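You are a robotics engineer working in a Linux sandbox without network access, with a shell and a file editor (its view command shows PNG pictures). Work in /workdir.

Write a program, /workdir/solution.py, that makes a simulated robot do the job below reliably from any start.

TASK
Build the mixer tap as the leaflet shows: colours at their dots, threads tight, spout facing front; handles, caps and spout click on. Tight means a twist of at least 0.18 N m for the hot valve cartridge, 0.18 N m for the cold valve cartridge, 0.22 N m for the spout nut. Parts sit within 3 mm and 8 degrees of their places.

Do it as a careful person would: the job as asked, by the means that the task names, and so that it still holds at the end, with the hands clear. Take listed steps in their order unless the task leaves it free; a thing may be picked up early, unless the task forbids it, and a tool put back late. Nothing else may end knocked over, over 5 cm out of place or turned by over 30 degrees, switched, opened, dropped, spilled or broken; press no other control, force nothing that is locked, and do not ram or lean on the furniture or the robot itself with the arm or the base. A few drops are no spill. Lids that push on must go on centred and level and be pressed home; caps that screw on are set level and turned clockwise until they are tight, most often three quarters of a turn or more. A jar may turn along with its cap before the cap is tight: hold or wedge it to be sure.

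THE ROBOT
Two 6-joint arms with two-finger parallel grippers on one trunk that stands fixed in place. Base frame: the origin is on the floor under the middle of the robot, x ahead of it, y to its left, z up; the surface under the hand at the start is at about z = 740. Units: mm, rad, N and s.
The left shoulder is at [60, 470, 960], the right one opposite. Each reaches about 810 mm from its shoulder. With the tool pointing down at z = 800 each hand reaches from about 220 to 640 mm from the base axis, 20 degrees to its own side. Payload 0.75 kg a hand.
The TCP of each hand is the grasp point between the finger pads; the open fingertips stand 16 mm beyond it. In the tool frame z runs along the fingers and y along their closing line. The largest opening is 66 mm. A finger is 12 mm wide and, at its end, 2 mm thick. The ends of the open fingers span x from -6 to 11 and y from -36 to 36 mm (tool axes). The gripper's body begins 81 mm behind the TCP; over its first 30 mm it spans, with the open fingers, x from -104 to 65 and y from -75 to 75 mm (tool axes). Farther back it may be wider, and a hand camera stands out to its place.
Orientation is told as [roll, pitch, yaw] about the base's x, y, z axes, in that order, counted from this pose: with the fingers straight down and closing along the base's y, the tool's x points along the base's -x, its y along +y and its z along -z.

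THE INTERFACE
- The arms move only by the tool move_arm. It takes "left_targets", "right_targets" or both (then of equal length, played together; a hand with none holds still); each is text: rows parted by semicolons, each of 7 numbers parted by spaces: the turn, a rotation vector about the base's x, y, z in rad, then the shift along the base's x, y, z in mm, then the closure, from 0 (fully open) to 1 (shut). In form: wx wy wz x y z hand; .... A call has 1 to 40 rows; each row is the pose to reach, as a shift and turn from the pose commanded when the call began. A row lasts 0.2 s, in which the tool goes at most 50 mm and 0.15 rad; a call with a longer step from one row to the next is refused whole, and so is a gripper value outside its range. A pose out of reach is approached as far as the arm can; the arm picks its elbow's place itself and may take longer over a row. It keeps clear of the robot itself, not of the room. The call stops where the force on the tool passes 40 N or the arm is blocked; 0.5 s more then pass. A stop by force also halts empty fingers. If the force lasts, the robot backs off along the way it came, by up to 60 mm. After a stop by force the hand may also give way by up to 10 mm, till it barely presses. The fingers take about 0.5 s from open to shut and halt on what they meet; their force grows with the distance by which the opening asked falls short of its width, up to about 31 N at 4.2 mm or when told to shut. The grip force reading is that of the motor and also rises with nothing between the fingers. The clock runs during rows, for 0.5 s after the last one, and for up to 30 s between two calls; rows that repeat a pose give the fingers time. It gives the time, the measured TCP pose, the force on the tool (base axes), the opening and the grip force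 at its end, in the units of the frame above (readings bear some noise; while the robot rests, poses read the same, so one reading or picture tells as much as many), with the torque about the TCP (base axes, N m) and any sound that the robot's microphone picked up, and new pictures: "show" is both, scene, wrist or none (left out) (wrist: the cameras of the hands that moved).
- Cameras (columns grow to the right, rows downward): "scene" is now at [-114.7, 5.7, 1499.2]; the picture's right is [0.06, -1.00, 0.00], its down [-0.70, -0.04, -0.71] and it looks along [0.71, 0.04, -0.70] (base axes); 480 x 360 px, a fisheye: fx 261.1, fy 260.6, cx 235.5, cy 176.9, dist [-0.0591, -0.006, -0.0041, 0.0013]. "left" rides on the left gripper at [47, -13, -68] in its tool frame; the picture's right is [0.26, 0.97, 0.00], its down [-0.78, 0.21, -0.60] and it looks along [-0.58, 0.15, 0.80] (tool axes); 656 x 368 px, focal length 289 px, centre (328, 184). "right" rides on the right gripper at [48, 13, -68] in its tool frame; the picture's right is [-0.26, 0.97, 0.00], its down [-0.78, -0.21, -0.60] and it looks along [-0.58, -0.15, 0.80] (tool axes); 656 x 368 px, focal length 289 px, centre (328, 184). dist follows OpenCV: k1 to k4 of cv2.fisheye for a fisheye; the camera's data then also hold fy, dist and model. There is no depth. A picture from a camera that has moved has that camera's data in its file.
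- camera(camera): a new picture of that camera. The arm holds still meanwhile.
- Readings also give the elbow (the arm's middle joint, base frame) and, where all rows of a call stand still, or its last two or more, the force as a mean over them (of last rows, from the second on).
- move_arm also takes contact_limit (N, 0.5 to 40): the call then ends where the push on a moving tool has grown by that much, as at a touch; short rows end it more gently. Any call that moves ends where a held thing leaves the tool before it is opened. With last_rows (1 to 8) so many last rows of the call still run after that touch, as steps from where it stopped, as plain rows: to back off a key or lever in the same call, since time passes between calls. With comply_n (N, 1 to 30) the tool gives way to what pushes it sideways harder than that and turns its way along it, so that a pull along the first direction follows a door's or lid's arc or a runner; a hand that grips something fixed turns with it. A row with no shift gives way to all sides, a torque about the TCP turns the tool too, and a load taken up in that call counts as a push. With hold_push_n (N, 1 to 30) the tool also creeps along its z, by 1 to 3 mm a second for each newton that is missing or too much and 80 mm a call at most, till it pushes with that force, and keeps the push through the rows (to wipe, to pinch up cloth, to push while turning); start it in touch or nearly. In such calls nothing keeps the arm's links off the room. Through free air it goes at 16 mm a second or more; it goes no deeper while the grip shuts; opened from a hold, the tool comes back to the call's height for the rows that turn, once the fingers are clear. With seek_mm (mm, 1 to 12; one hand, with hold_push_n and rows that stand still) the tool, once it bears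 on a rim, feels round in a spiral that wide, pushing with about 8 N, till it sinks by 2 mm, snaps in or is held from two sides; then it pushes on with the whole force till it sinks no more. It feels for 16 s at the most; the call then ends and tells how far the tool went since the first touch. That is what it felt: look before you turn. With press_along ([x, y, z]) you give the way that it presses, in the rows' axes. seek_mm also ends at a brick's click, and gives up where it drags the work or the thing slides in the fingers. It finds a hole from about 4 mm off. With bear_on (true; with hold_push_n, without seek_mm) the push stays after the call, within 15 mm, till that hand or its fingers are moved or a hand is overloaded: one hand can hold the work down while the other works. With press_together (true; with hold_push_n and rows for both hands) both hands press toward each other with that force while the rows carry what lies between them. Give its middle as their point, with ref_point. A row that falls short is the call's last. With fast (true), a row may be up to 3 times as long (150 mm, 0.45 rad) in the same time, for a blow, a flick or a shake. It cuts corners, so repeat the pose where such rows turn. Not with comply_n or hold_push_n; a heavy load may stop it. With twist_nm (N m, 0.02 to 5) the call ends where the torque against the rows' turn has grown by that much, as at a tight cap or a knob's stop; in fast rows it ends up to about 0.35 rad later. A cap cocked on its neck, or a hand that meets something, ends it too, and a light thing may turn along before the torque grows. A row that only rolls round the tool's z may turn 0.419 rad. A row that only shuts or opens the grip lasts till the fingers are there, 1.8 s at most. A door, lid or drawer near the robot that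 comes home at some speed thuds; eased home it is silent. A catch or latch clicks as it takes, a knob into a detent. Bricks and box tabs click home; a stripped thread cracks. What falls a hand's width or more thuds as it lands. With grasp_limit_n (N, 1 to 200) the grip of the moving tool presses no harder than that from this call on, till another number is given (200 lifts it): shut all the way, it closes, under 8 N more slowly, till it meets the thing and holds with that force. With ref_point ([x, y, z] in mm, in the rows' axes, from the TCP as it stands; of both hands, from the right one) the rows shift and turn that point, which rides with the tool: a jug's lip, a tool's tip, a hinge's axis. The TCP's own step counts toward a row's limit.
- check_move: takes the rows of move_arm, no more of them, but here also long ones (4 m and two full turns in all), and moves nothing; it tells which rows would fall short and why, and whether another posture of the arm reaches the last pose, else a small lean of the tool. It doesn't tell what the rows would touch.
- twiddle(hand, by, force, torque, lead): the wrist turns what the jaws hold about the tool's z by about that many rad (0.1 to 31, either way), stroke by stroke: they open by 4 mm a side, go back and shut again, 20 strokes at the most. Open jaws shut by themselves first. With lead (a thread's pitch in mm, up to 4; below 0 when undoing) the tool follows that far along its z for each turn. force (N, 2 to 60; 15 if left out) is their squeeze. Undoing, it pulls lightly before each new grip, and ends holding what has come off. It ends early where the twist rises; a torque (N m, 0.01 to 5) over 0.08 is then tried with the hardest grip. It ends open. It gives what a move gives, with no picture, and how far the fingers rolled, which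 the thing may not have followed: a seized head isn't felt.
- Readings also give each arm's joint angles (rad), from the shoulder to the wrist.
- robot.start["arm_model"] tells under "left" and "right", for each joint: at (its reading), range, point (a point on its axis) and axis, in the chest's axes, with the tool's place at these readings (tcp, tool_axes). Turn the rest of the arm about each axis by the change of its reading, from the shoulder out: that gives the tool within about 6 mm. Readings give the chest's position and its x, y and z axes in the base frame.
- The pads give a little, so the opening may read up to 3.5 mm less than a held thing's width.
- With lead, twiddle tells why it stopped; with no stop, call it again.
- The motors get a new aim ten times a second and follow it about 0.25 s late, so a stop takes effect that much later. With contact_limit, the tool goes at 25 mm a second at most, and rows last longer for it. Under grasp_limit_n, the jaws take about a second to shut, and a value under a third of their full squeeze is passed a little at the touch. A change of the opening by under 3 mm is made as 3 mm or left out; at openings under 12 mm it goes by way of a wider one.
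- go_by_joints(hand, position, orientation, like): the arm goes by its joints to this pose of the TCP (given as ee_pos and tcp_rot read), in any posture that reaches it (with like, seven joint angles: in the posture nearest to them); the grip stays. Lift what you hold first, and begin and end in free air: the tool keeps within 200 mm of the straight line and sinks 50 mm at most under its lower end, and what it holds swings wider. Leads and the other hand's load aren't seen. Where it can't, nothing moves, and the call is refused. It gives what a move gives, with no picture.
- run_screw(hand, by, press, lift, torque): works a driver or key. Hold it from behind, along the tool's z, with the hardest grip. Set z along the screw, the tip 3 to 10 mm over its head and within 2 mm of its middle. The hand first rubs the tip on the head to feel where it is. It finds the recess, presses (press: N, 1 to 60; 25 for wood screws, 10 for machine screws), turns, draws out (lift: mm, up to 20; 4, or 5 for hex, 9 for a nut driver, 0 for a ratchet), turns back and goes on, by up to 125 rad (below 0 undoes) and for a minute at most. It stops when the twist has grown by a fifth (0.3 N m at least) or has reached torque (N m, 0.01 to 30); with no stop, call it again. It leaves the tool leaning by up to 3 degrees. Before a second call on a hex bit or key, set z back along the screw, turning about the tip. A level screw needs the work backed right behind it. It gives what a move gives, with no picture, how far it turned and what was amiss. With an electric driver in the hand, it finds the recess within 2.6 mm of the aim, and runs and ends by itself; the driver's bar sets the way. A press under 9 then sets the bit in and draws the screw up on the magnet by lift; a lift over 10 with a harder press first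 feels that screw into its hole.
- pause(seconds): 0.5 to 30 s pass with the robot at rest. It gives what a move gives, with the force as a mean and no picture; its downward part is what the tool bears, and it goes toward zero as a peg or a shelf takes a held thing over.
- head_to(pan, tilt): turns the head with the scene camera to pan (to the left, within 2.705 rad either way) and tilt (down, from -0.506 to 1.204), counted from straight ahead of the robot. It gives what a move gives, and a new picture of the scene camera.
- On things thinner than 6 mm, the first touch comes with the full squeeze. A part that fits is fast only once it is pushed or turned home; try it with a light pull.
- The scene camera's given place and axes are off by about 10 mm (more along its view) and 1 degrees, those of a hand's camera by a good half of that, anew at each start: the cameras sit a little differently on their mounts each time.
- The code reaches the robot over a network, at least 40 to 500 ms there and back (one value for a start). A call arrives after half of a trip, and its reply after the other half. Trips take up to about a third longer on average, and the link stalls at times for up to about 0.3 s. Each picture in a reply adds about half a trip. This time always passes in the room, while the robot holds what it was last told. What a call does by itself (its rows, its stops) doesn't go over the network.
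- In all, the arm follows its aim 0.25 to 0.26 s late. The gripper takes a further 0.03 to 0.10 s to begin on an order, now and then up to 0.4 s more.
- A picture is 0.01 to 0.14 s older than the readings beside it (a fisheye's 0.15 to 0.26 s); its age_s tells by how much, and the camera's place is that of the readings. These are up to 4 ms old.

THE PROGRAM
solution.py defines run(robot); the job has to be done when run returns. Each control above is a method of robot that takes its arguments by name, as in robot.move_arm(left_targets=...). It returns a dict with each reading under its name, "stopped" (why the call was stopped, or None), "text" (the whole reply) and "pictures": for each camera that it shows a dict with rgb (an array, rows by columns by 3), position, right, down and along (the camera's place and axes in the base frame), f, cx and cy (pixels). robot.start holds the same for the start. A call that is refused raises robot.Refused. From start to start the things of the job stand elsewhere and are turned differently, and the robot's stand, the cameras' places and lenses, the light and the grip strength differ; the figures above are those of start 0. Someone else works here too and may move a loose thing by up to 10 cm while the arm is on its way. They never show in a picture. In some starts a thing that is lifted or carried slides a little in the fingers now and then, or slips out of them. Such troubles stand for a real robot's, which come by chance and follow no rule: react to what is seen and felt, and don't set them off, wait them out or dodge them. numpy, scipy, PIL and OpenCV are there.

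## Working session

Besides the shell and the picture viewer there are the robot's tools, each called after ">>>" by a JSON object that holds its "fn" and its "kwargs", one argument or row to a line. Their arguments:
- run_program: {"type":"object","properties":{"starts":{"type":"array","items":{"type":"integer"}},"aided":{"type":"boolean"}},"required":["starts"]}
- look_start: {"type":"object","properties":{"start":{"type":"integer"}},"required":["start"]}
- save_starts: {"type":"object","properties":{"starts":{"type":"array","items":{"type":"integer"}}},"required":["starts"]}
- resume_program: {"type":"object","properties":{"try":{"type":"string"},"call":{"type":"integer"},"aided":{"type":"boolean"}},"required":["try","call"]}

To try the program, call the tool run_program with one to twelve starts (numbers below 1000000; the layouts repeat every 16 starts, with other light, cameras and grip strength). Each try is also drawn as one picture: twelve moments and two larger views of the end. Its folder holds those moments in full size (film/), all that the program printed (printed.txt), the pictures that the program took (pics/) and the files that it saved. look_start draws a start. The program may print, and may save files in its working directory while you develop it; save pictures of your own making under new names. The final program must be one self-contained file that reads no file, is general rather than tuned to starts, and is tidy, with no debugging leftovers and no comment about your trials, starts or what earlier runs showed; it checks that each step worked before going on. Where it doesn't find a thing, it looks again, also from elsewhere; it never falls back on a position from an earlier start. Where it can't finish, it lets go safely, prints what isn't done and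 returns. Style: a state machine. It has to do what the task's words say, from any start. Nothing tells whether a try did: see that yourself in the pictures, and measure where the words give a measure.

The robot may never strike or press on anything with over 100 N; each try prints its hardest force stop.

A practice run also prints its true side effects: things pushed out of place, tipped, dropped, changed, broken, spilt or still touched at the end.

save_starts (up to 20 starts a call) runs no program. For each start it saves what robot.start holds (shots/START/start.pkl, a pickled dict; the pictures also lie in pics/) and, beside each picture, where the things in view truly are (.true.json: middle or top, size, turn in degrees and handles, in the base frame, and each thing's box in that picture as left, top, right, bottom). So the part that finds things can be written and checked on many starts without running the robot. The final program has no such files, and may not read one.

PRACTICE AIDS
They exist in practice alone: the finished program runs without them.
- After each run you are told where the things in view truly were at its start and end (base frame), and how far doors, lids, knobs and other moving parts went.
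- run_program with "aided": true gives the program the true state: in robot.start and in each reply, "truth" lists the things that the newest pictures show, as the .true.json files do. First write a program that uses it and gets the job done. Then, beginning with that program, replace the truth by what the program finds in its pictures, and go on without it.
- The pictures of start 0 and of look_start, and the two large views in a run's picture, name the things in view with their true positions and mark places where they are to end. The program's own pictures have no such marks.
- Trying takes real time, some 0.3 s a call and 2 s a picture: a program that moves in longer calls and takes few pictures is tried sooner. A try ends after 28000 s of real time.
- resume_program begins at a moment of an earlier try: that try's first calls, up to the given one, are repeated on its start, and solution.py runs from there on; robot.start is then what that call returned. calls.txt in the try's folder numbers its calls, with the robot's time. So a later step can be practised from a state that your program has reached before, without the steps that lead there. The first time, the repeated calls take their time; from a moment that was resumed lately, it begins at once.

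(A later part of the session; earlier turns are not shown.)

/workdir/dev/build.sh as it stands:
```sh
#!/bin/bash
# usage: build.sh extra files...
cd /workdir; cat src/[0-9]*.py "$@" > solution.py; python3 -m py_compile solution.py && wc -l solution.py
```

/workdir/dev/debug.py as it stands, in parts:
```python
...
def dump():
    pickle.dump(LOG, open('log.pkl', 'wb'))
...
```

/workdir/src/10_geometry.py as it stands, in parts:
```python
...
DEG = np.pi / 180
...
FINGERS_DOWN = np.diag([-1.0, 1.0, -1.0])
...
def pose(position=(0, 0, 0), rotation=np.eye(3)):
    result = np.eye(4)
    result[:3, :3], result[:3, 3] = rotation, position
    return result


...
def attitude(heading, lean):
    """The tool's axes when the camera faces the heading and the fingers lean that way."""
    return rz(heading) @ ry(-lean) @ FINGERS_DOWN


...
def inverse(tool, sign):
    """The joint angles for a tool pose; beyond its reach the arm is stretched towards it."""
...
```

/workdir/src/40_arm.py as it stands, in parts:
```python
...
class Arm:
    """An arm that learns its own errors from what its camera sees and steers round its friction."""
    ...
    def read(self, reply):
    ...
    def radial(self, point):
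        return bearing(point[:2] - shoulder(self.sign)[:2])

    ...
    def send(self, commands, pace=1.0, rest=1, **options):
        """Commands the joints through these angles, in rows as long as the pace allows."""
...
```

>>> {"fn": "run_program", "kwargs": {
  "starts": [4],
  "aided": true
}}

```text
start 4: the program ran to its end; ended at 179 s after 134 calls; force stops 0; side effects: none; picture: runs/009_start4/film.png
truly, at the start (base frame, mm): valve seal middle [309.0, 134.0, 743.0], turned 67.0 degrees; chrome shroud middle [427.0, 458.0, 759.0], turned 64.0 degrees; valve seal middle [604.0, 140.0, 743.0], turned -167.0 degrees; chrome shroud middle [441.0, -91.0, 759.0], turned 30.0 degrees; nylon gland ring middle [432.0, 334.0, 743.0], turned -37.0 degrees; spout nut middle [353.0, 205.0, 750.0], turned -152.0 degrees; swan neck spout middle [539.0, -160.0, 835.0], turned -90.0 degrees; hot valve cartridge middle [406.0, 89.0, 753.0], turned 13.0 degrees; cold valve cartridge middle [610.0, 436.0, 753.0], turned 131.0 degrees; hot cross handle middle [316.0, 438.0, 755.0], turned 5.0 degrees; cold cross handle middle [574.0, -44.0, 755.0], turned 0.0 degrees; hot index cap middle [373.0, 299.0, 746.0], turned -135.0 degrees; cold index cap middle [369.0, 101.0, 746.0], turned 8.0 degrees
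truly, at the end (base frame, mm): valve seal middle [309.0, 134.0, 743.0], turned 67.0 degrees; chrome shroud middle [427.0, 458.0, 759.0], turned 64.0 degrees; valve seal middle [604.0, 140.0, 743.0], turned -167.0 degrees; chrome shroud middle [441.0, -91.0, 759.0], turned 30.0 degrees; nylon gland ring middle [432.0, 334.0, 743.0], turned -37.0 degrees; spout nut middle [353.0, 205.0, 750.0], turned -152.0 degrees; swan neck spout middle [539.0, -160.0, 835.0], turned -90.0 degrees; hot valve cartridge middle [406.0, 89.0, 753.0], turned 13.0 degrees; cold valve cartridge middle [610.0, 436.0, 753.0], turned 131.0 degrees; hot cross handle middle [316.0, 438.0, 755.0], turned 5.0 degrees; cold cross handle middle [574.0, -44.0, 755.0], turned 0.0 degrees; hot index cap middle [373.0, 299.0, 746.0], turned -135.0 degrees; cold index cap middle [369.0, 101.0, 746.0], turned 8.0 degrees; leaflet middle [759.0, 165.0, 873.0], turned -88.0 degrees
6  -2.85] p [ -4.1 -25.8 -28.8]
slow cmd [ 10.  20. -10.  10. -10.  10.] j [ 12.15  63.6  -12.52  19.48 -11.4   10.85] lag [ -2.15 -43.6    2.52  -9.48   1.4   -0.85] p [ -2.6  -8.1 -24.3]
slow cmd [ 40.  80. -40.  40. -40.  40.] j [ 36.15  80.6  -24.52  36.48 -37.4   40.85] lag [  3.85  -0.6  -15.48   3.52  -2.6   -0.85] p [ -4.5 -24.4 -28.2]
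slow cmd [ 10.  20. -10.  10. -10.  10.] j [ 12.15  61.6   -3.52  15.48 -18.4    9.85] lag [ -2.15 -41.6   -6.48  -5.48   8.4    0.15] p [ -3.6  -6.7 -26. ]
slow cmd [ 40.  80. -40.  40. -40.  40.] j [ 38.15  85.6  -26.52  35.48 -34.4   38.85] lag [  1.85  -5.6  -13.48   4.52  -5.6    1.15] p [ -5.2 -24.2 -30.2]
slow cmd [ 10.  20. -10.  10. -10.  10.] j [ 12.15  63.6  -14.52  14.48 -11.4   10.85] lag [ -2.15 -43.6    4.52  -4.48   1.4   -0.85] p [ -2.3  -8.  -24.4]
dither cmd [ 1.26 -1.32  6.4   1.05 -5.36  3.62] j [-1.85 22.6  13.48  1.48 -9.4   2.85] lag [  3.11 -23.92  -7.08  -0.43   4.04   0.77] p [ -3.3   2.8 -13.9]
dither cmd [ 13.04   9.47  -7.04 -12.65  -6.23   0.41] j [ 12.15  29.6    6.48 -13.52 -13.4    3.85] lag [  0.89 -20.13 -13.52   0.86   7.17  -3.43] p [ -3.6  -2.3 -15.1]
dither cmd [-23.25  -2.19 -12.46  -7.32  -5.44  -3.16] j [-25.85  17.6   -3.52  -6.52  -9.4   -4.15] lag [  2.6  -19.79  -8.94  -0.8    3.96   0.99] p [ 8.4 10.  -6.2]
dither cmd [ 4.12 10.43 -1.29 13.66 -6.65  3.52] j [ 1.15 35.6   4.48 12.48 -7.4  -3.15] lag [  2.97 -25.18  -5.76   1.18   0.75   6.67] p [ -3.6  -0.6 -17.5]
dither cmd [ 9.03  0.94 -7.43 -9.22 -4.58  2.2 ] j [10.15 22.6  -0.52 -5.52 -6.4  -3.15] lag [ -1.12 -21.66  -6.91  -3.7    1.82   5.36] p [ -2.5  -3.3 -10.3]
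dither cmd [-10.1   -2.09  -1.59   5.41   2.15   3.55] j [-13.85  22.6    8.48   8.48   0.6   -4.15] lag [  3.75 -24.69 -10.07  -3.07   1.55   7.71] p [ -0.9   6.8 -12.7]
dither cmd [ -6.54  -1.3    7.84  14.93 -12.59  15.14] j [-11.85  14.6   13.48  15.48  -9.4    7.85] lag [  5.31 -15.9   -5.64  -0.55  -3.19   7.29] p [ -1.4   4.6 -10.6]
dither cmd [13.46  7.81  2.64 -3.14 14.58 19.6 ] j [14.15 28.6   8.48 -5.52 14.6  21.85] lag [ -0.69 -20.79  -5.83   2.38  -0.02  -2.24] p [ -8.9  -0.6 -15.7]
dither cmd [ 18.02  13.15   3.57 -12.08  -0.04   6.56] j [ 21.15  33.6   16.48 -13.52  -2.4    5.85] lag [ -3.13 -20.45 -12.91   1.43   2.36   0.72] p [-10.2  -2.  -20.5]
dither cmd [-12.88   3.95   4.3    6.96 -11.84  -6.62] j [-11.85  22.6   13.48   8.48 -16.4  -11.15] lag [ -1.03 -18.65  -9.18  -1.52   4.56   4.54] p [ -0.6   5.  -14.1]
real 76 cpu 1 calls 134
```

```bash
cd /workdir; cat runs/009_start4/printed.txt | sed 's/  */ /g' | cut -c1-170
```

```text
{'position': array([ 244.9, 189. , 1186.7]), 'right': array([-0.25, 0.97, 0.01]), 'down': array([0.78, 0.2 , 0.59]), 'along': array([ 0.57, 0.16, -0.81]), 'f': 289.4, 'cx
clock: 1.9
left_ee_pos: [448.3, 228.3, 899.5]
left_tcp_rot: [-0.002, -0.254, -0.394]
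left_wrist_force: [1.7, -0.5, 3.4]
left_torque: [0.04, 0.13, 0.04]
left_width: 66.0
left_gripper_force: 0.1
left_joint angles: [0.576, 0.284, 0.0, 1.766, -0.058, 0.841, 0.213]
left_elbow: [178.8, 393.0, 1230.9]
righ
sync cmd [0. 0. 0. 0. 0. 0.] j [ 5.15 1.6 -2.52 1.48 7.6 7.85] lag [-5.15 -1.6 2.52 -1.48 -7.6 -7.85] p [-1.7 -1.7 -0.5]
zero1 cmd [0. 0. 0. 0. 0. 0.] j [ 5.15 1.6 -0.52 1.48 4.6 7.85] lag [-5.15 -1.6 0.52 -1.48 -4.6 -7.85] p [-1.8 -1.2 -1.3]
zero1 cmd [0. 0. 0. 0. 0. 0.] j [ 3.15 3.6 -0.52 1.48 4.6 7.85] lag [-3.15 -3.6 0.52 -1.48 -4.6 -7.85] p [-1.9 -1.1 -1.6]
zero1 cmd [0. 0. 0. 0. 0. 0.] j [3.15 3.6 1.48 1.48 4.6 7.85] lag [-3.15 -3.6 -1.48 -1.48 -4.6 -7.85] p [-2.2 -1.2 -1.9]
zero1 cmd [0. 0. 0. 0. 0. 0.] j [3.15 3.6 1.48 1.48 4.6 7.85] lag [-3.15 -3.6 -1.48 -1.48 -4.6 -7.85] p [-2.3 -1.1 -2.1]
zero1 cmd [0. 0. 0. 0. 0. 0.] j [3.15 3.6 1.48 1.48 4.6 7.85] lag [-3.15 -3.6 -1.48 -1.48 -4.6 -7.85] p [-2.4 -0.9 -2.4]
zero1 cmd [0. 0. 0. 0. 0. 0.] j [3.15 3.6 1.48 1.48 4.6 7.85] lag [-3.15 -3.6 -1.48 -1.48 -4.6 -7.85] p [-2.1 -0.2 -2.8]
zero1 cmd [0. 0. 0. 0. 0. 0.] j [3.15 3.6 3.48 1.48 4.6 7.85] lag [-3.15 -3.6 -3.48 -1.48 -4.6 -7.85] p [-2.2 -0.1 -3. ]
zero1 cmd [0. 0. 0. 0. 0. 0.] j [3.15 3.6 3.48 0.48 4.6 7.85] lag [-3.15 -3.6 -3.48 -0.48 -4.6 -7.85] p [-2.3 0. -3.2]
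zero15 cmd [0. 0. 0. 0. 0. 0.] j [3.15 5.6 3.48 0.48 4.6 7.85] lag [-3.15 -5.6 -3.48 -0.48 -4.6 -7.85] p [-2.6 0. -3.7]
zero15 cmd [0. 0. 0. 0. 0. 0.] j [3.15 5.6 4.48 0.48 2.6 7.85] lag [-3.15 -5.6 -4.48 -0.48 -2.6 -7.85] p [-2.8 0.6 -4.3]
zero15 cmd [0. 0. 0. 0. 0. 0.] j [1.15 7.6 4.48 0.48 2.6 7.85] lag [-1.15 -7.6 -4.48 -0.48 -2.6 -7.85] p [-2.8 0.8 -4.8]
zero15 cmd [0. 0. 0. 0. 0. 0.] j [1.15 7.6 4.48 0.48 2.6 7.85] lag [-1.15 -7.6 -4.48 -0.48 -2.6 -7.85] p [-2.8 0.6 -5.1]
zero15 cmd [0. 0. 0. 0. 0. 0.] j [1.15 7.6 4.48 0.48 2.6 7.85] lag [-1.15 -7.6 -4.48 -0.48 -2.6 -7.85] p [-2.8 0.8 -5.4]
ramp cmd [ 1. 2. -1. 1. -1. 1.] j [1.15 8.6 4.48 0.48 2.6 7.85] lag [-0.15 -6.6 -5.48 0.52 -3.6 -6.85] p [-2.8 0.8 -5.5]
ramp cmd [ 2. 4. -2. 2. -2. 2.] j [1.15 8.6 4.48 0.48 0.6 7.85] lag [ 0.85 -4.6 -6.48 1.52 -2.6 -5.85] p [-2.8 0.7 -6. ]
ramp cmd [ 3. 6. -3. 3. -3. 3.] j [1.15 8.6 4.48 0.48 0.6 7.85] lag [ 1.85 -2.6 -7.48 2.52 -3.6 -4.85] p [-2.6 0.5 -5.9]
ramp cmd [ 4. 8. -4. 4. -4. 4.] j [ 1.15 8.6 4.48 0.48 -2.4 7.85] lag [ 2.85 -0.6 -8.48 3.52 -1.6 -3.85] p [-2.1 0.3 -6.1]
ramp cmd [ 5. 10. -5. 5. -5. 5.] j [ 3.15 12.6 4.48 -1.52 -2.4 9.85] lag [ 1.85 -2.6 -9.48 6.52 -2.6 -4.85] p [-2.6 -0.2 -7.7]
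ramp cmd [ 6. 12. -6. 6. -6. 6.] j [ 7.15 15.6 4.48 0.48 -4.4 10.85] lag [ -1.15 -3.6 -10.48 5.52 -1.6 -4.85] p [-2.9 -1.6 -8.5]
ramp cmd [ 7. 14. -7. 7. -7. 7.] j [ 7.15 15.6 4.48 1.48 -6.4 10.85] lag [ -0.15 -1.6 -11.48 5.52 -0.6 -3.85] p [-2.8 -2.1 -8.5]
ramp cmd [ 8. 16. -8. 8. -8. 8.] j [ 7.15 17.6 4.48 1.48 -7.4 10.85] lag [ 0.85 -1.6 -12.48 6.52 -0.6 -2.85] p [-2.6 -2.3 -8.8]
ramp cmd [ 9. 18. -9. 9. -9. 9.] j [ 8.15 19.6 4.48 1.48 -9.4 14.85] lag [ 0.85 -1.6 -13.48 7.52 0.4 -5.85] p [-2.9 -3.1 -9.6]
ramp cmd [ 10. 20. -10. 10. -10. 10.] j [ 10.15 21.6 3.48 1.48 -11.4 16.85] lag [ -0.15 -1.6 -13.48 8.52 1.4 -6.85] p [ -3.1 -4. -10.4]
ramp cmd [ 11. 22. -11. 11. -11. 11.] j [ 10.15 26.6 3.48 14.48 -11.4 10.85] lag [ 0.85 -4.6 -14.48 -3.48 0.4 0.15] p [ -4.1 -5.5 -12.2]
ramp cmd [ 12. 24. -12. 12. -12. 12.] j [ 10.15 26.6 3.48 14.48 -11.4 10.85] lag [ 1.85 -2.6 -15.48 -2.48 -0.6 1.15] p [ -4. -5.7 -12.4]
ramp cmd [ 13. 26. -13. 13. -13. 13.] j [ 10.15 26.6 1.48 14.48 -11.4 10.85] lag [ 2.85 -0.6 -14.48 -1.48 -1.6 2.15] p [ -3.9 -5.8 -12.3]
ramp cmd [ 14. 28. -14. 14. -14. 14.] j [ 10.15 28.6 1.48 14.48 -11.4 10.85] lag [ 3.85 -0.6 -15.48 -0.48 -2.6 3.15] p [ -3.7 -5.9 -12.7]
ramp cmd [ 15. 30. -15. 15. -15. 15.] j [ 10.15 33.6 -3.52 14.48 -11.4 10.85] lag [ 4.85 -3.6 -11.48 0.52 -3.6 4.15] p [ -2.6 -6.5 -13.7]
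ramp cmd [ 16. 32. -16. 16. -16. 16.] j [ 10.15 33.6 -3.52 14.48 -11.4 10.85] lag [ 5.85 -1.6 -12.48 1.52 -4.6 5.15] p [ -2.5 -6.7 -13.9]
ramp cmd [ 17. 34. -17. 17. -17. 17.] j [ 14.15 36.6 -5.52 14.48 -13.4 14.85] lag [ 2.85 -2.6 -11.48 2.52 -3.6 2.15] p [ -3. -8.5 -14.8]
ramp cmd [ 18. 36. -18. 18. -18. 18.] j [ 14.15 36.6 -5.52 15.48 -14.4 14.85] lag [ 3.85 -0.6 -12.48 2.52 -3.6 3.15] p [ -3. -9.2 -14.5]
ramp cmd [ 19. 38. -19. 19. -19. 19.] j [ 14.15 40.6 -5.52 15.48 -18.4 14.85] lag [ 4.85 -2.6 -13.48 3.52 -0.6 4.15] p [ -2.6 -9.3 -16.2]
ramp cmd [ 20. 40. -20. 20. -20. 20.] j [ 15.15 42.6 -7.52 15.48 -21.4 16.85] lag [ 4.85 -2.6 -12.48 4.52 1.4 3.15] p [ -2.5 -10.3 -16.4]
ramp cmd [ 19. 38. -19. 19. -19. 19.] j [ 15.15 42.6 -7.52 15.48 -21.4 16.85] lag [ 3.85 -4.6 -11.48 3.52 2.4 2.15] p [ -2.4 -10.4 -16.4]
ramp cmd [ 18. 36. -18. 18. -18. 18.] j [ 15.15 42.6 -7.52 15.48 -21.4 16.85] lag [ 2.85 -6.6 -10.48 2.52 3.4 1.15] p [ -2.4 -10.5 -16.5]
ramp cmd [ 17. 34. -17. 17. -17. 17.] j [ 15.15 42.6 -7.52 15.48 -21.4 16.85] lag [ 1.85 -8.6 -9.48 1.52 4.4 0.15] p [ -2.4 -10.5 -16.5]
ramp cmd [ 16. 32. -16. 16. -16. 16.] j [ 15.15 42.6 -7.52 15.48 -21.4 16.85] lag [ 0.85 -10.6 -8.48 0.52 5.4 -0.85] p [ -2.4 -10.5 -16.5]
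ramp cmd [ 15. 30. -15. 15. -15. 15.] j [ 15.15 43.6 -7.52 17.48 -21.4 14.85] lag [ -0.15 -13.6 -7.48 -2.48 6.4 0.15] p [ -2.4 -10.5 -16.6]
ramp cmd [ 14. 28. -14. 14. -14. 14.] j [ 15.15 43.6 -7.52 17.48 -20.4 12.85] lag [ -1.15 -15.6 -6.48 -3.48 6.4 1.15] p [ -2.3 -10.1 -16.7]
ramp cmd [ 13. 26. -13. 13. -13. 13.] j [ 12.15 43.6 -7.52 15.48 -18.4 9.85] lag [ 0.85 -17.6 -5.48 -2.48 5.4 3.15] p [ -2. -8.8 -17. ]
ramp cmd [ 12. 24. -12. 12. -12. 12.] j [ 12.15 43.6 -7.52 10.48 -14.4 12.85] lag [ -0.15 -19.6 -4.48 1.52 2.4 -0.85] p [ -1.9 -7.4 -16.9]
ramp cmd [ 11. 22. -11. 11. -11. 11.] j [ 12.15 43.6 -7.52 10.48 -13.4 12.85] lag [ -1.15 -21.6 -3.48 0.52 2.4 -1.85] p [ -2.2 -7.2 -17. ]
ramp cmd [ 10. 20. -10. 10. -10. 10.] j [ 12.15 42.6 -7.52 10.48 -11.4 12.85] lag [ -2.15 -22.6 -2.48 -0.48 1.4 -2.85] p [ -2.8 -6.8 -16.9]
ramp cmd [ 9. 18. -9. 9. -9. 9.] j [ 12.15 42.6 -7.52 10.48 -11.4 12.85] lag [ -3.15 -24.6 -1.48 -1.48 2.4 -3.85] p [ -2.7 -6.6 -16.9]
ramp cmd [ 8. 16. -8. 8. -8. 8.] j [10.15 42.6 -7.52 10.48 -9.4 10.85] lag [ -2.15 -26.6 -0.48 -2.48 1.4 -2.85] p [ -2.2 -5.9 -16.8]
ramp cmd [ 7. 14. -7. 7. -7. 7.] j [ 7.15 42.6 -5.52 10.48 -9.4 7.85] lag [ -0.15 -28.6 -1.48 -3.48 2.4 -0.85] p [ -1.8 -4.5 -17. ]
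ramp cmd [ 6. 12. -6. 6. -6. 6.] j [ 5.15 42.6 -5.52 10.48 -9.4 3.85] lag [ 0.85 -30.6 -0.48 -4.48 3.4 2.15] p [ -1.3 -3.5 -17.1]
ramp cmd [ 5. 10. -5. 5. -5. 5.] j [ 5.15 42.6 -5.52 8.48 -0.4 3.85] lag [ -0.15 -32.6 0.52 -3.48 -4.6 1.15] p [ -2.6 -2.6 -17.2]
ramp cmd [ 4. 8. -4. 4. -4. 4.] j [ 5.15 42.6 -5.52 8.48 -0.4 3.85] lag [ -1.15 -34.6 1.52 -4.48 -3.6 0.15] p [ -2.6 -2.5 -17.2]
ramp cmd [ 3. 6. -3. 3. -3. 3.] j [ 3.15 40.6 -3.52 8.48 -0.4 3.85] lag [ -0.15 -34.6 0.52 -5.48 -2.6 -0.85] p [ -2.8 -2.3 -17.2]
ramp cmd [ 2. 4. -2. 2. -2. 2.] j [ 3.15 40.6 -3.52 8.48 2.6 3.85] lag [ -1.15 -36.6 1.52 -6.48 -4.6 -1.85] p [ -3.1 -1.7 -17.4]
ramp cmd [ 1. 2. -1. 1. -1. 1.] j [ 3.15 40.6 -3.52 8.48 2.6 -4.15] lag [ -2.15 -38.6 2.52 -7.48 -3.6 5.15] p [ -3.3 -1.4 -17.4]
ramp cmd [0. 0. 0. 0. 0. 0.] j [ 1.15 38.6 -0.52 7.48 2.6 -4.15] lag [ -1.15 -38.6 0.52 -7.48 -2.6 4.15] p [ -3.4 0. -17.8]
ramp cmd [-1. -2. 1. -1. 1. -1.] j [ 0.15 38.6 -0.52 7.48 2.6 -6.15] lag [ -1.15 -40.6 1.52 -8.48 -1.6 5.15] p [ -3.3 1.1 -17.7]
ramp cmd [-2. -4. 2. -2. 2. -2.] j [ 0.15 36.6 1.48 -3.52 4.6 -3.15] lag [ -2.15 -40.6 0.52 1.52 -2.6 1.15] p [ -2.7 2.2 -17. ]
ramp cmd [-3. -6. 3. -3. 3. -3.] j [ 0.15 35.6 1.48 -3.52 4.6 -3.15] lag [ -3.15 -41.6 1.52 0.52 -1.6 0.15] p [ -2.7 2.4 -16.8]
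ramp cmd [-4. -8. 4. -4. 4. -4.] j [ 0.15 33.6 3.48 -3.52 4.6 -3.15] lag [ -4.15 -41.6 0.52 -0.48 -0.6 -0.85] p [ -2.9 2.7 -16.1]
ramp cmd [ -5. -10. 5. -5. 5. -5.] j [ 0.15 31.6 3.48 -3.52 4.6 -3.15] lag [ -5.15 -41.6 1.52 -1.48 0.4 -1.85] p [ -2.7 2.8 -15.2]
ramp cmd [ -6. -12. 6. -6. 6. -6.] j [ 0.15 29.6 3.48 -3.52 4.6 -3.15] lag [ -6.15 -41.6 2.52 -2.48 1.4 -2.85] p [ -2.8 3. -15.1]
ramp cmd [ -7. -14. 7. -7. 7. -7.] j [-3.85 29.6 4.48 -3.52 4.6 -6.15] lag [ -3.15 -43.6 2.52 -3.48 2.4 -0.85] p [ -2.3 4.6 -15.3]
ramp cmd [ -8. -16. 8. -8. 8. -8.] j [-5.85 29.6 4.48 -5.52 7.6 -6.15] lag [ -2.15 -45.6 3.52 -2.48 0.4 -1.85] p [ -3.1 5.3 -15.5]
ramp cmd [ -9. -18. 9. -9. 9. -9.] j [-5.85 26.6 6.48 -5.52 9.6 -8.15] lag [ -3.15 -44.6 2.52 -3.48 -0.6 -0.85] p [ -2.9 6.2 -14.6]
ramp cmd [-10. -20. 10. -10. 10. -10.] j [ -8.85 26.6 6.48 -5.52 9.6 -10.15] lag [ -1.15 -46.6 3.52 -4.48 0.4 0.15] p [ -2.4 6.8 -14. ]
ramp cmd [-11. -22. 11. -11. 11. -11.] j [-10.85 24.6 6.48 -5.52 11.6 -13.15] lag [ -0.15 -46.6 4.52 -5.48 -0.6 2.15] p [ -2.2 8. -13.4]
ramp cmd [-12. -24. 12. -12. 12. -12.] j [-10.85 19.6 6.48 -5.52 12.6 -13.15] lag [ -1.15 -43.6 5.52 -6.48 -0.6 1.15] p [ -2.3 8.3 -11.7]
ramp cmd [-13. -26. 13. -13. 13. -13.] j [-11.85 17.6 6.48 -5.52 16.6 -15.15] lag [ -1.15 -43.6 6.52 -7.48 -3.6 2.15] p [ -2.4 8.9 -10.7]
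ramp cmd [-14. -28. 14. -14. 14. -14.] j [-13.85 15.6 8.48 -5.52 18.6 -18.15] lag [ -0.15 -43.6 5.52 -8.48 -4.6 4.15] p [ -2.1 10.1 -10.6]
ramp cmd [-15. -30. 15. -15. 15. -15.] j [-13.85 12.6 9.48 -15.52 18.6 -13.15] lag [ -1.15 -42.6 5.52 0.52 -3.6 -1.85] p [-1.6 11.7 -9.3]
ramp cmd [-16. -32. 16. -16. 16. -16.] j [-13.85 8.6 13.48 -15.52 18.6 -13.15] lag [ -2.15 -40.6 2.52 -0.48 -2.6 -2.85] p [-2.6 12.5 -9. ]
ramp cmd [-17. -34. 17. -17. 17. -17.] j [-13.85 7.6 13.48 -15.52 18.6 -13.15] lag [ -3.15 -41.6 3.52 -1.48 -1.6 -3.85] p [-2.5 12.6 -8. ]
ramp cmd [-18. -36. 18. -18. 18. -18.] j [-13.85 5.6 13.48 -15.52 18.6 -13.15] lag [ -4.15 -41.6 4.52 -2.48 -0.6 -4.85] p [-2.6 12.7 -8. ]
ramp cmd [-19. -38. 19. -19. 19. -19.] j [-13.85 5.6 15.48 -15.52 18.6 -13.15] lag [ -5.15 -43.6 3.52 -3.48 0.4 -5.85] p [-2.7 12.9 -7.9]
ramp cmd [-20. -40. 20. -20. 20. -20.] j [-15.85 3.6 15.48 -17.52 21.6 -13.15] lag [ -4.15 -43.6 4.52 -2.48 -1.6 -6.85] p [-2.9 13.1 -7. ]
ramp cmd [-19. -38. 19. -19. 19. -19.] j [-15.85 1.6 15.48 -17.52 21.6 -13.15] lag [ -3.15 -39.6 3.52 -1.48 -2.6 -5.85] p [-3. 13.4 -7. ]
ramp cmd [-18. -36. 18. -18. 18. -18.] j [-15.85 1.6 15.48 -17.52 21.6 -13.15] lag [ -2.15 -37.6 2.52 -0.48 -3.6 -4.85] p [-3. 13.5 -6.8]
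ramp cmd [-17. -34. 17. -17. 17. -17.] j [-15.85 1.6 15.48 -17.52 21.6 -13.15] lag [ -1.15 -35.6 1.52 0.52 -4.6 -3.85] p [-3. 13.5 -6.7]
ramp cmd [-16. -32. 16. -16. 16. -16.] j [-13.85 1.6 15.48 -19.52 21.6 -11.15] lag [ -2.15 -33.6 0.52 3.52 -5.6 -4.85] p [-2.9 13.4 -6.5]
ramp cmd [-15. -30. 15. -15. 15. -15.] j [-13.85 1.6 15.48 -19.52 21.6 -11.15] lag [ -1.15 -31.6 -0.48 4.52 -6.6 -3.85] p [-2.9 13.4 -6.2]
ramp cmd [-14. -28. 14. -14. 14. -14.] j [-11.85 0.6 15.48 -19.52 21.6 -10.15] lag [ -2.15 -28.6 -1.48 5.52 -7.6 -3.85] p [-3.2 12.7 -6. ]
ramp cmd [-13. -26. 13. -13. 13. -13.] j [-11.85 0.6 15.48 -12.52 16.6 -11.15] lag [ -1.15 -26.6 -2.48 -0.48 -3.6 -1.85] p [-3.1 11. -5.7]
ramp cmd [-12. -24. 12. -12. 12. -12.] j [-11.85 0.6 15.48 -12.52 14.6 -11.15] lag [ -0.15 -24.6 -3.48 0.52 -2.6 -0.85] p [-2.9 10.8 -5.6]
ramp cmd [-11. -22. 11. -11. 11. -11.] j [-10.85 0.6 15.48 -12.52 14.6 -11.15] lag [ -0.15 -22.6 -4.48 1.52 -3.6 0.15] p [-3.4 10. -5.9]
ramp cmd [-10. -20. 10. -10. 10. -10.] j [-10.85 0.6 15.48 -12.52 14.6 -11.15] lag [ 0.85 -20.6 -5.48 2.52 -4.6 1.15] p [-3.4 9.9 -5.8]
ramp cmd [ -9. -18. 9. -9. 9. -9.] j [-10.85 0.6 15.48 -12.52 14.6 -10.15] lag [ 1.85 -18.6 -6.48 3.52 -5.6 1.15] p [-3.4 9.6 -5.7]
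ramp cmd [ -8. -16. 8. -8. 8. -8.] j [ -8.85 0.6 15.48 -12.52 14.6 -10.15] lag [ 0.85 -16.6 -7.48 4.52 -6.6 2.15] p [-3.2 9.2 -5.4]
ramp cmd [ -7. -14. 7. -7. 7. -7.] j [ -5.85 0.6 15.48 -12.52 12.6 -4.15] lag [ -1.15 -14.6 -8.48 5.52 -5.6 -2.85] p [-4. 7.4 -5.4]
ramp cmd [ -6. -12. 6. -6. 6. -6.] j [ -5.85 0.6 13.48 -12.52 12.6 -3.15] lag [ -0.15 -12.6 -7.48 6.52 -6.6 -2.85] p [-3.7 7.2 -5.3]
ramp cmd [ -5. -10. 5. -5. 5. -5.] j [ -5.85 0.6 13.48 -12.52 11.6 -3.15] lag [ 0.85 -10.6 -8.48 7.52 -6.6 -1.85] p [-3.4 7.2 -5. ]
ramp cmd [-4. -8. 4. -4. 4. -4.] j [-5.85 0.6 11.48 0.48 7.6 -8.15] lag [ 1.85 -8.6 -7.48 -4.48 -3.6 4.15] p [-3.5 5.3 -4.4]
ramp cmd [-3. -6. 3. -3. 3. -3.] j [-5.85 0.6 11.48 0.48 7.6 -8.15] lag [ 2.85 -6.6 -8.48 -3.48 -4.6 5.15] p [-3.3 5.1 -4.3]
ramp cmd [-2. -4. 2. -2. 2. -2.] j [-5.85 0.6 11.48 0.48 6.6 -8.15] lag [ 3.85 -4.6 -9.48 -2.48 -4.6 6.15] p [-3. 4.9 -4.1]
ramp cmd [-1. -2. 1. -1. 1. -1.] j [-5.85 0.6 9.48 0.48 6.6 -8.15] lag [ 4.85 -2.6 -8.48 -1.48 -5.6 7.15] p [-2.8 4.5 -4.2]
ramp cmd [0. 0. 0. 0. 0. 0.] j [-3.85 1.6 9.48 0.48 6.6 -8.15] lag [ 3.85 -1.6 -9.48 -0.48 -6.6 8.15] p [-2.6 4.2 -4.1]
ramp cmd [ 1. 2. -1. 1. -1. 1.] j [-1.85 1.6 9.48 0.48 2.6 -4.15] lag [ 2.85 0.4 -10.48 0.52 -3.6 5.15] p [-2.6 3. -4. ]
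ramp cmd [ 2. 4. -2. 2. -2. 2.] j [ 0.15 5.6 9.48 0.48 0.6 -1.15] lag [ 1.85 -1.6 -11.48 1.52 -2.6 3.15] p [-2.9 2.1 -5.3]
ramp cmd [ 3. 6. -3. 3. -3. 3.] j [ 0.15 5.6 9.48 0.48 0.6 -1.15] lag [ 2.85 0.4 -12.48 2.52 -3.6 4.15] p [-2.8 2. -5.3]
ramp cmd [ 4. 8. -4. 4. -4. 4.] j [ 3.15 8.6 8.48 0.48 -6.4 2.85] lag [ 0.85 -0.6 -12.48 3.52 2.4 1.15] p [-2.7 0.3 -6.5]
ramp cmd [ 5. 10. -5. 5. -5. 5.] j [ 3.15 10.6 8.48 7.48 -9.4 2.85] lag [ 1.85 -0.6 -13.48 -2.48 4.4 2.15] p [-2.8 -1.2 -7.6]
ramp cmd [ 6. 12. -6. 6. -6. 6.] j [ 3.15 15.6 8.48 7.48 -9.4 0.85] lag [ 2.85 -3.6 -14.48 -1.48 3.4 5.15] p [-2.8 -1.3 -9.6]
ramp cmd [ 7. 14. -7. 7. -7. 7.] j [ 3.15 15.6 8.48 7.48 -9.4 0.85] lag [ 3.85 -1.6 -15.48 -0.48 2.4 6.15] p [-2.6 -1.4 -9.5]
ramp cmd [ 8. 16. -8. 8. -8. 8.] j [ 5.15 19.6 6.48 7.48 -9.4 2.85] lag [ 2.85 -3.6 -14.48 0.52 1.4 5.15] p [ -3.3 -1.8 -10.6]
ramp cmd [ 9. 18. -9. 9. -9. 9.] j [ 7.15 19.6 6.48 7.48 -9.4 5.85] lag [ 1.85 -1.6 -15.48 1.52 0.4 3.15] p [ -3.6 -2.6 -10.6]
ramp cmd [ 10. 20. -10. 10. -10. 10.] j [ 7.15 19.6 6.48 7.48 -9.4 5.85] lag [ 2.85 0.4 -16.48 2.52 -0.6 4.15] p [ -3.5 -2.8 -10.5]
step cmd [ 40. 80. -40. 40. -40. 40.] j [ 35.15 84.6 -28.52 38.48 -34.4 28.85] lag [ 4.85 -4.6 -11.48 1.52 -5.6 11.15] p [ -3.7 -23.7 -28.6]
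step cmd [ 10. 20. -10. 10. -10. 10.] j [ 12.15 61.6 -7.52 15.48 -18.4 7.85] lag [ -2.15 -41.6 -2.48 -5.48 8.4 2.15] p [ -2.7 -7.8 -24.9]
step cmd [ 40. 80. -40. 40. -40. 40.] j [ 36.15 82.6 -24.52 36.48 -35.4 35.85] lag [ 3.85 -2.6 -15.48 3.52 -4.6 4.15] p [ -4.9 -24.1 -29.2]
step cmd [ 10. 20. -10. 10. -10. 10.] j [ 10.15 68.6 -10.52 14.48 -21.4 10.85] lag [ -0.15 -48.6 0.52 -4.48 11.4 -0.85] p [ -1.7 -7.7 -27.3]
step cmd [ 40. 80. -40. 40. -40. 40.] j [ 36.15 89.6 -26.52 36.48 -39.4 37.85] lag [ 3.85 -9.6 -13.48 3.52 -0.6 2.15] p [ -4.1 -23.9 -31.4]
step cmd [ 10. 20. -10. 10. -10. 10.] j [ 10.15 57.6 -2.52 15.48 -18.4 10.85] lag [ -0.15 -37.6 -7.48 -5.48 8.4 -0.85] p [ -3.6 -5.5 -25. ]
step cmd [ 40. 80. -40. 40. -40. 40.] j [ 36.15 82.6 -24.52 35.48 -39.4 37.85] lag [ 3.85 -2.6 -15.48 4.52 -0.6 2.15] p [ -4. -24.2 -28.8]
step cmd [ 10. 20. -10. 10. -10. 10.] j [ 12.15 61.6 -7.52 14.48 -21.4 12.85] lag [ -2.15 -41.6 -2.48 -4.48 11.4 -2.85] p [ -2.3 -7.4 -25.3]
step cmd [ 40. 80. -40. 40. -40. 40.] j [ 40.15 82.6 -19.52 33.48 -41.4 42.85] lag [ -0.15 -2.6 -20.48 6.52 1.4 -2.85] p [ -5.7 -24.4 -29.8]
step cmd [ 10. 20. -10. 10. -10. 10.] j [ 14.15 66.6 -9.52 12.48 -20.4 14.85] lag [ -4.15 -46.6 -0.48 -2.48 10.4 -4.85] p [ -2.4 -8.8 -26.1]
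slow cmd [ 40. 80. -40. 40. -40. 40.] j [ 38.15 85.6 -26.52 38.48 -39.4 42.85] lag [ 1.85 -5.6 -13.48 1.52 -0.6 -2.85] p [ -4.1 -25.4 -29.3]
slow cmd [ 10. 20. -10. 10. -10. 10.] j [ 10.15 61.6 -9.52 19.48 -11.4 3.85] lag [ -0.15 -41.6 -0.48 -9.48 1.4 6.15] p [ -3.1 -7.5 -24.6]
slow cmd [ 40. 80. -40. 40. -40. 40.] j [ 40.15 80.6 -21.52 33.48 -44.4 44.85] lag [ -0.15 -0.6 -18.48 6.52 4.4 -4.85] p [ -4.9 -25. -28.9]
slow cmd [ 10. 20. -10. 10. -10. 10.] j [ 10.15 64.6 -9.52 15.48 -13.4 9.85] lag [ -0.15 -44.6 -0.48 -5.48 3.4 0.15] p [ -2.9 -6.6 -26.2]
slow cmd [ 40. 80. -40. 40. -40. 40.] j [ 38.15 85.6 -30.52 40.48 -37.4 42.85] lag [ 1.85 -5.6 -9.48 -0.48 -2.6 -2.85] p [ -4.1 -25.8 -28.8]
slow cmd [ 10. 20. -10. 10. -10. 10.] j [ 12.15 63.6 -12.52 19.48 -11.4 10.85] lag [ -2.15 -43.6 2.52 -9.48 1.4 -0.85] p [ -2.6 -8.1 -24.3]
slow cmd [ 40. 80. -40. 40. -40. 40.] j [ 36.15 80.6 -24.52 36.48 -37.4 40.85] lag [ 3.85 -0.6 -15.48 3.52 -2.6 -0.85] p [ -4.5 -24.4 -28.2]
slow cmd [ 10. 20. -10. 10. -10. 10.] j [ 12.15 61.6 -3.52 15.48 -18.4 9.85] lag [ -2.15 -41.6 -6.48 -5.48 8.4 0.15] p [ -3.6 -6.7 -26. ]
slow cmd [ 40. 80. -40. 40. -40. 40.] j [ 38.15 85.6 -26.52 35.48 -34.4 38.85] lag [ 1.85 -5.6 -13.48 4.52 -5.6 1.15] p [ -5.2 -24.2 -30.2]
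slow cmd [ 10. 20. -10. 10. -10. 10.] j [ 12.15 63.6 -14.52 14.48 -11.4 10.85] lag [ -2.15 -43.6 4.52 -4.48 1.4 -0.85] p [ -2.3 -8. -24.4]
dither cmd [ 1.26 -1.32 6.4 1.05 -5.36 3.62] j [-1.85 22.6 13.48 1.48 -9.4 2.85] lag [ 3.11 -23.92 -7.08 -0.43 4.04 0.77] p [ -3.3 2.8 -13.9]
dither cmd [ 13.04 9.47 -7.04 -12.65 -6.23 0.41] j [ 12.15 29.6 6.48 -13.52 -13.4 3.85] lag [ 0.89 -20.13 -13.52 0.86 7.17 -3.43] p [ -3.6 -2.3 -15.1]
dither cmd [-23.25 -2.19 -12.46 -7.32 -5.44 -3.16] j [-25.85 17.6 -3.52 -6.52 -9.4 -4.15] lag [ 2.6 -19.79 -8.94 -0.8 3.96 0.99] p [ 8.4 10. -6.2]
dither cmd [ 4.12 10.43 -1.29 13.66 -6.65 3.52] j [ 1.15 35.6 4.48 12.48 -7.4 -3.15] lag [ 2.97 -25.18 -5.76 1.18 0.75 6.67] p [ -3.6 -0.6 -17.5]
dither cmd [ 9.03 0.94 -7.43 -9.22 -4.58 2.2 ] j [10.15 22.6 -0.52 -5.52 -6.4 -3.15] lag [ -1.12 -21.66 -6.91 -3.7 1.82 5.36] p [ -2.5 -3.3 -10.3]
dither cmd [-10.1 -2.09 -1.59 5.41 2.15 3.55] j [-13.85 22.6 8.48 8.48 0.6 -4.15] lag [ 3.75 -24.69 -10.07 -3.07 1.55 7.71] p [ -0.9 6.8 -12.7]
dither cmd [ -6.54 -1.3 7.84 14.93 -12.59 15.14] j [-11.85 14.6 13.48 15.48 -9.4 7.85] lag [ 5.31 -15.9 -5.64 -0.55 -3.19 7.29] p [ -1.4 4.6 -10.6]
dither cmd [13.46 7.81 2.64 -3.14 14.58 19.6 ] j [14.15 28.6 8.48 -5.52 14.6 21.85] lag [ -0.69 -20.79 -5.83 2.38 -0.02 -2.24] p [ -8.9 -0.6 -15.7]
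dither cmd [ 18.02 13.15 3.57 -12.08 -0.04 6.56] j [ 21.15 33.6 16.48 -13.52 -2.4 5.85] lag [ -3.13 -20.45 -12.91 1.43 2.36 0.72] p [-10.2 -2. -20.5]
dither cmd [-12.88 3.95 4.3 6.96 -11.84 -6.62] j [-11.85 22.6 13.48 8.48 -16.4 -11.15] lag [ -1.03 -18.65 -9.18 -1.52 4.56 4.54] p [ -0.6 5. -14.1]
real 76 cpu 1 calls 134
```

```bash
cd /workdir; cat > dev/e2.py <<'E'
def main(r):
    L, R = Arm(r, 'left'), Arm(r, 'right')
    out = []
    def sync(T):
        rpy = Rotation.from_matrix(T[:3, :3] @ FINGERS_DOWN).as_euler('xyz')
        L.read(r.go_by_joints(hand='left', position=T[:3, 3].tolist(), orientation=rpy.tolist())); L.command = inverse(T, 1)
    def show(tag): out.append((tag, L.command, np.delete(L.reply['left_joint angles'], 2), L.reply['left_ee_pos'], L.reply['left_tcp_rot']))
    sync(pose([450, 230, 900], attitude(-.4, 15 * DEG)))
    roll = np.array([0, 0, 0, 0, 0, .04])
    for k in range(5): L.send([L.command + roll, L.command], rest=0); show('zero')
    for s, n in ((1, 12), (-1, 16), (1, 12)):
        for k in range(n):
            c = L.command + s * np.array([0, 0, 0, 1, -1, 0]) * 1e-3; L.send([c + roll, c], rest=0); show('ramp')
    for xyz, lean in (([280, 380, 820], 0), ([400, 300, 820], 0), ([500, 180, 820], 0), ([560, 50, 820], 30), ([520, 150, 820], 55)):
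        q = inverse(pose(xyz, attitude(L.radial(xyz) + .5 * (lean > 40), lean * DEG)), 1)
        L.send([q])
        for k in range(4):
            c = q + (-1) ** k * np.array([15, 45, -25, 15, -15, 15]) * 1e-3
            L.send([c + roll, c], pace=.2, rest=0); show('step')
    pickle.dump(out, open('out.pkl', 'wb'))
E
dev/build.sh dev/debug.py dev/e2.py
```

```text
687 solution.py
```

>>> {"fn": "run_program", "kwargs": {
  "starts": [4,7],
  "aided": true
}}

```text
start 4: the program ran to its end; ended at 95 s after 71 calls; force stops 1, the hardest at 40 N; side effects: none; picture: runs/010_start4/film.png
truly, at the start (base frame, mm): valve seal middle [309.0, 134.0, 743.0], turned 67.0 degrees; chrome shroud middle [427.0, 458.0, 759.0], turned 64.0 degrees; valve seal middle [604.0, 140.0, 743.0], turned -167.0 degrees; chrome shroud middle [441.0, -91.0, 759.0], turned 30.0 degrees; nylon gland ring middle [432.0, 334.0, 743.0], turned -37.0 degrees; spout nut middle [353.0, 205.0, 750.0], turned -152.0 degrees; swan neck spout middle [539.0, -160.0, 835.0], turned -90.0 degrees; hot valve cartridge middle [406.0, 89.0, 753.0], turned 13.0 degrees; cold valve cartridge middle [610.0, 436.0, 753.0], turned 131.0 degrees; hot cross handle middle [316.0, 438.0, 755.0], turned 5.0 degrees; cold cross handle middle [574.0, -44.0, 755.0], turned 0.0 degrees; hot index cap middle [373.0, 299.0, 746.0], turned -135.0 degrees; cold index cap middle [369.0, 101.0, 746.0], turned 8.0 degrees
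truly, at the end (base frame, mm): valve seal middle [309.0, 134.0, 743.0], turned 67.0 degrees; chrome shroud middle [427.0, 458.0, 759.0], turned 64.0 degrees; valve seal middle [604.0, 140.0, 743.0], turned -167.0 degrees; chrome shroud middle [441.0, -91.0, 759.0], turned 30.0 degrees; nylon gland ring middle [432.0, 334.0, 743.0], turned -37.0 degrees; spout nut middle [353.0, 205.0, 750.0], turned -152.0 degrees; swan neck spout middle [539.0, -160.0, 835.0], turned -90.0 degrees; hot valve cartridge middle [406.0, 89.0, 753.0], turned 13.0 degrees; cold valve cartridge middle [610.0, 436.0, 753.0], turned 131.0 degrees; hot cross handle middle [316.0, 438.0, 755.0], turned 5.0 degrees; cold cross handle middle [574.0, -44.0, 755.0], turned 0.0 degrees; hot index cap middle [373.0, 299.0, 746.0], turned -135.0 degrees; cold index cap middle [369.0, 101.0, 746.0], turned 8.0 degrees; leaflet middle [759.0, 165.0, 873.0], turned -88.0 degrees
  [58] STOP stopped in row 5 (left hand): the force on the tool passed its limit at 40 N (the readings are from after the stop); the commanded pose is now the measured one
real 41 cpu 1 calls 71

start 7: the program ran to its end; ended at 98 s after 71 calls; force stops 0; side effects: none; picture: runs/010_start7/film.png
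truly, at the start (base frame, mm): chrome shroud middle [549.0, 184.0, 759.0], turned 38.0 degrees; valve seal middle [351.0, -116.0, 743.0], turned 22.0 degrees; chrome shroud middle [511.0, -94.0, 759.0], turned 134.0 degrees; nylon gland ring middle [572.0, 37.0, 743.0], turned -131.0 degrees; spout nut middle [587.0, -137.0, 750.0], turned 96.0 degrees; swan neck spout middle [489.0, -260.0, 835.0], turned -90.0 degrees; hot valve cartridge middle [319.0, 97.0, 753.0], turned 3.0 degrees; cold valve cartridge middle [298.0, 259.0, 753.0], turned -9.0 degrees; hot cross handle middle [282.0, 388.0, 755.0], turned 84.0 degrees; cold cross handle middle [425.0, -155.0, 755.0], turned 180.0 degrees; cold index cap middle [393.0, -232.0, 746.0], turned -34.0 degrees
truly, at the end (base frame, mm): chrome shroud middle [548.0, 187.0, 759.0], turned 44.0 degrees; valve seal middle [351.0, -116.0, 743.0], turned 22.0 degrees; chrome shroud middle [511.0, -94.0, 759.0], turned 134.0 degrees; nylon gland ring middle [572.0, 37.0, 743.0], turned -131.0 degrees; spout nut middle [587.0, -137.0, 750.0], turned 96.0 degrees; swan neck spout middle [489.0, -260.0, 835.0], turned -90.0 degrees; hot valve cartridge middle [319.0, 97.0, 753.0], turned 3.0 degrees; cold valve cartridge middle [298.0, 259.0, 753.0], turned -9.0 degrees; hot cross handle middle [282.0, 388.0, 755.0], turned 84.0 degrees; cold cross handle middle [425.0, -155.0, 755.0], turned 180.0 degrees; cold index cap middle [393.0, -232.0, 746.0], turned -34.0 degrees; leaflet middle [723.0, 119.0, 873.0], turned -91.0 degrees
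real 44 cpu 1 calls 71
```

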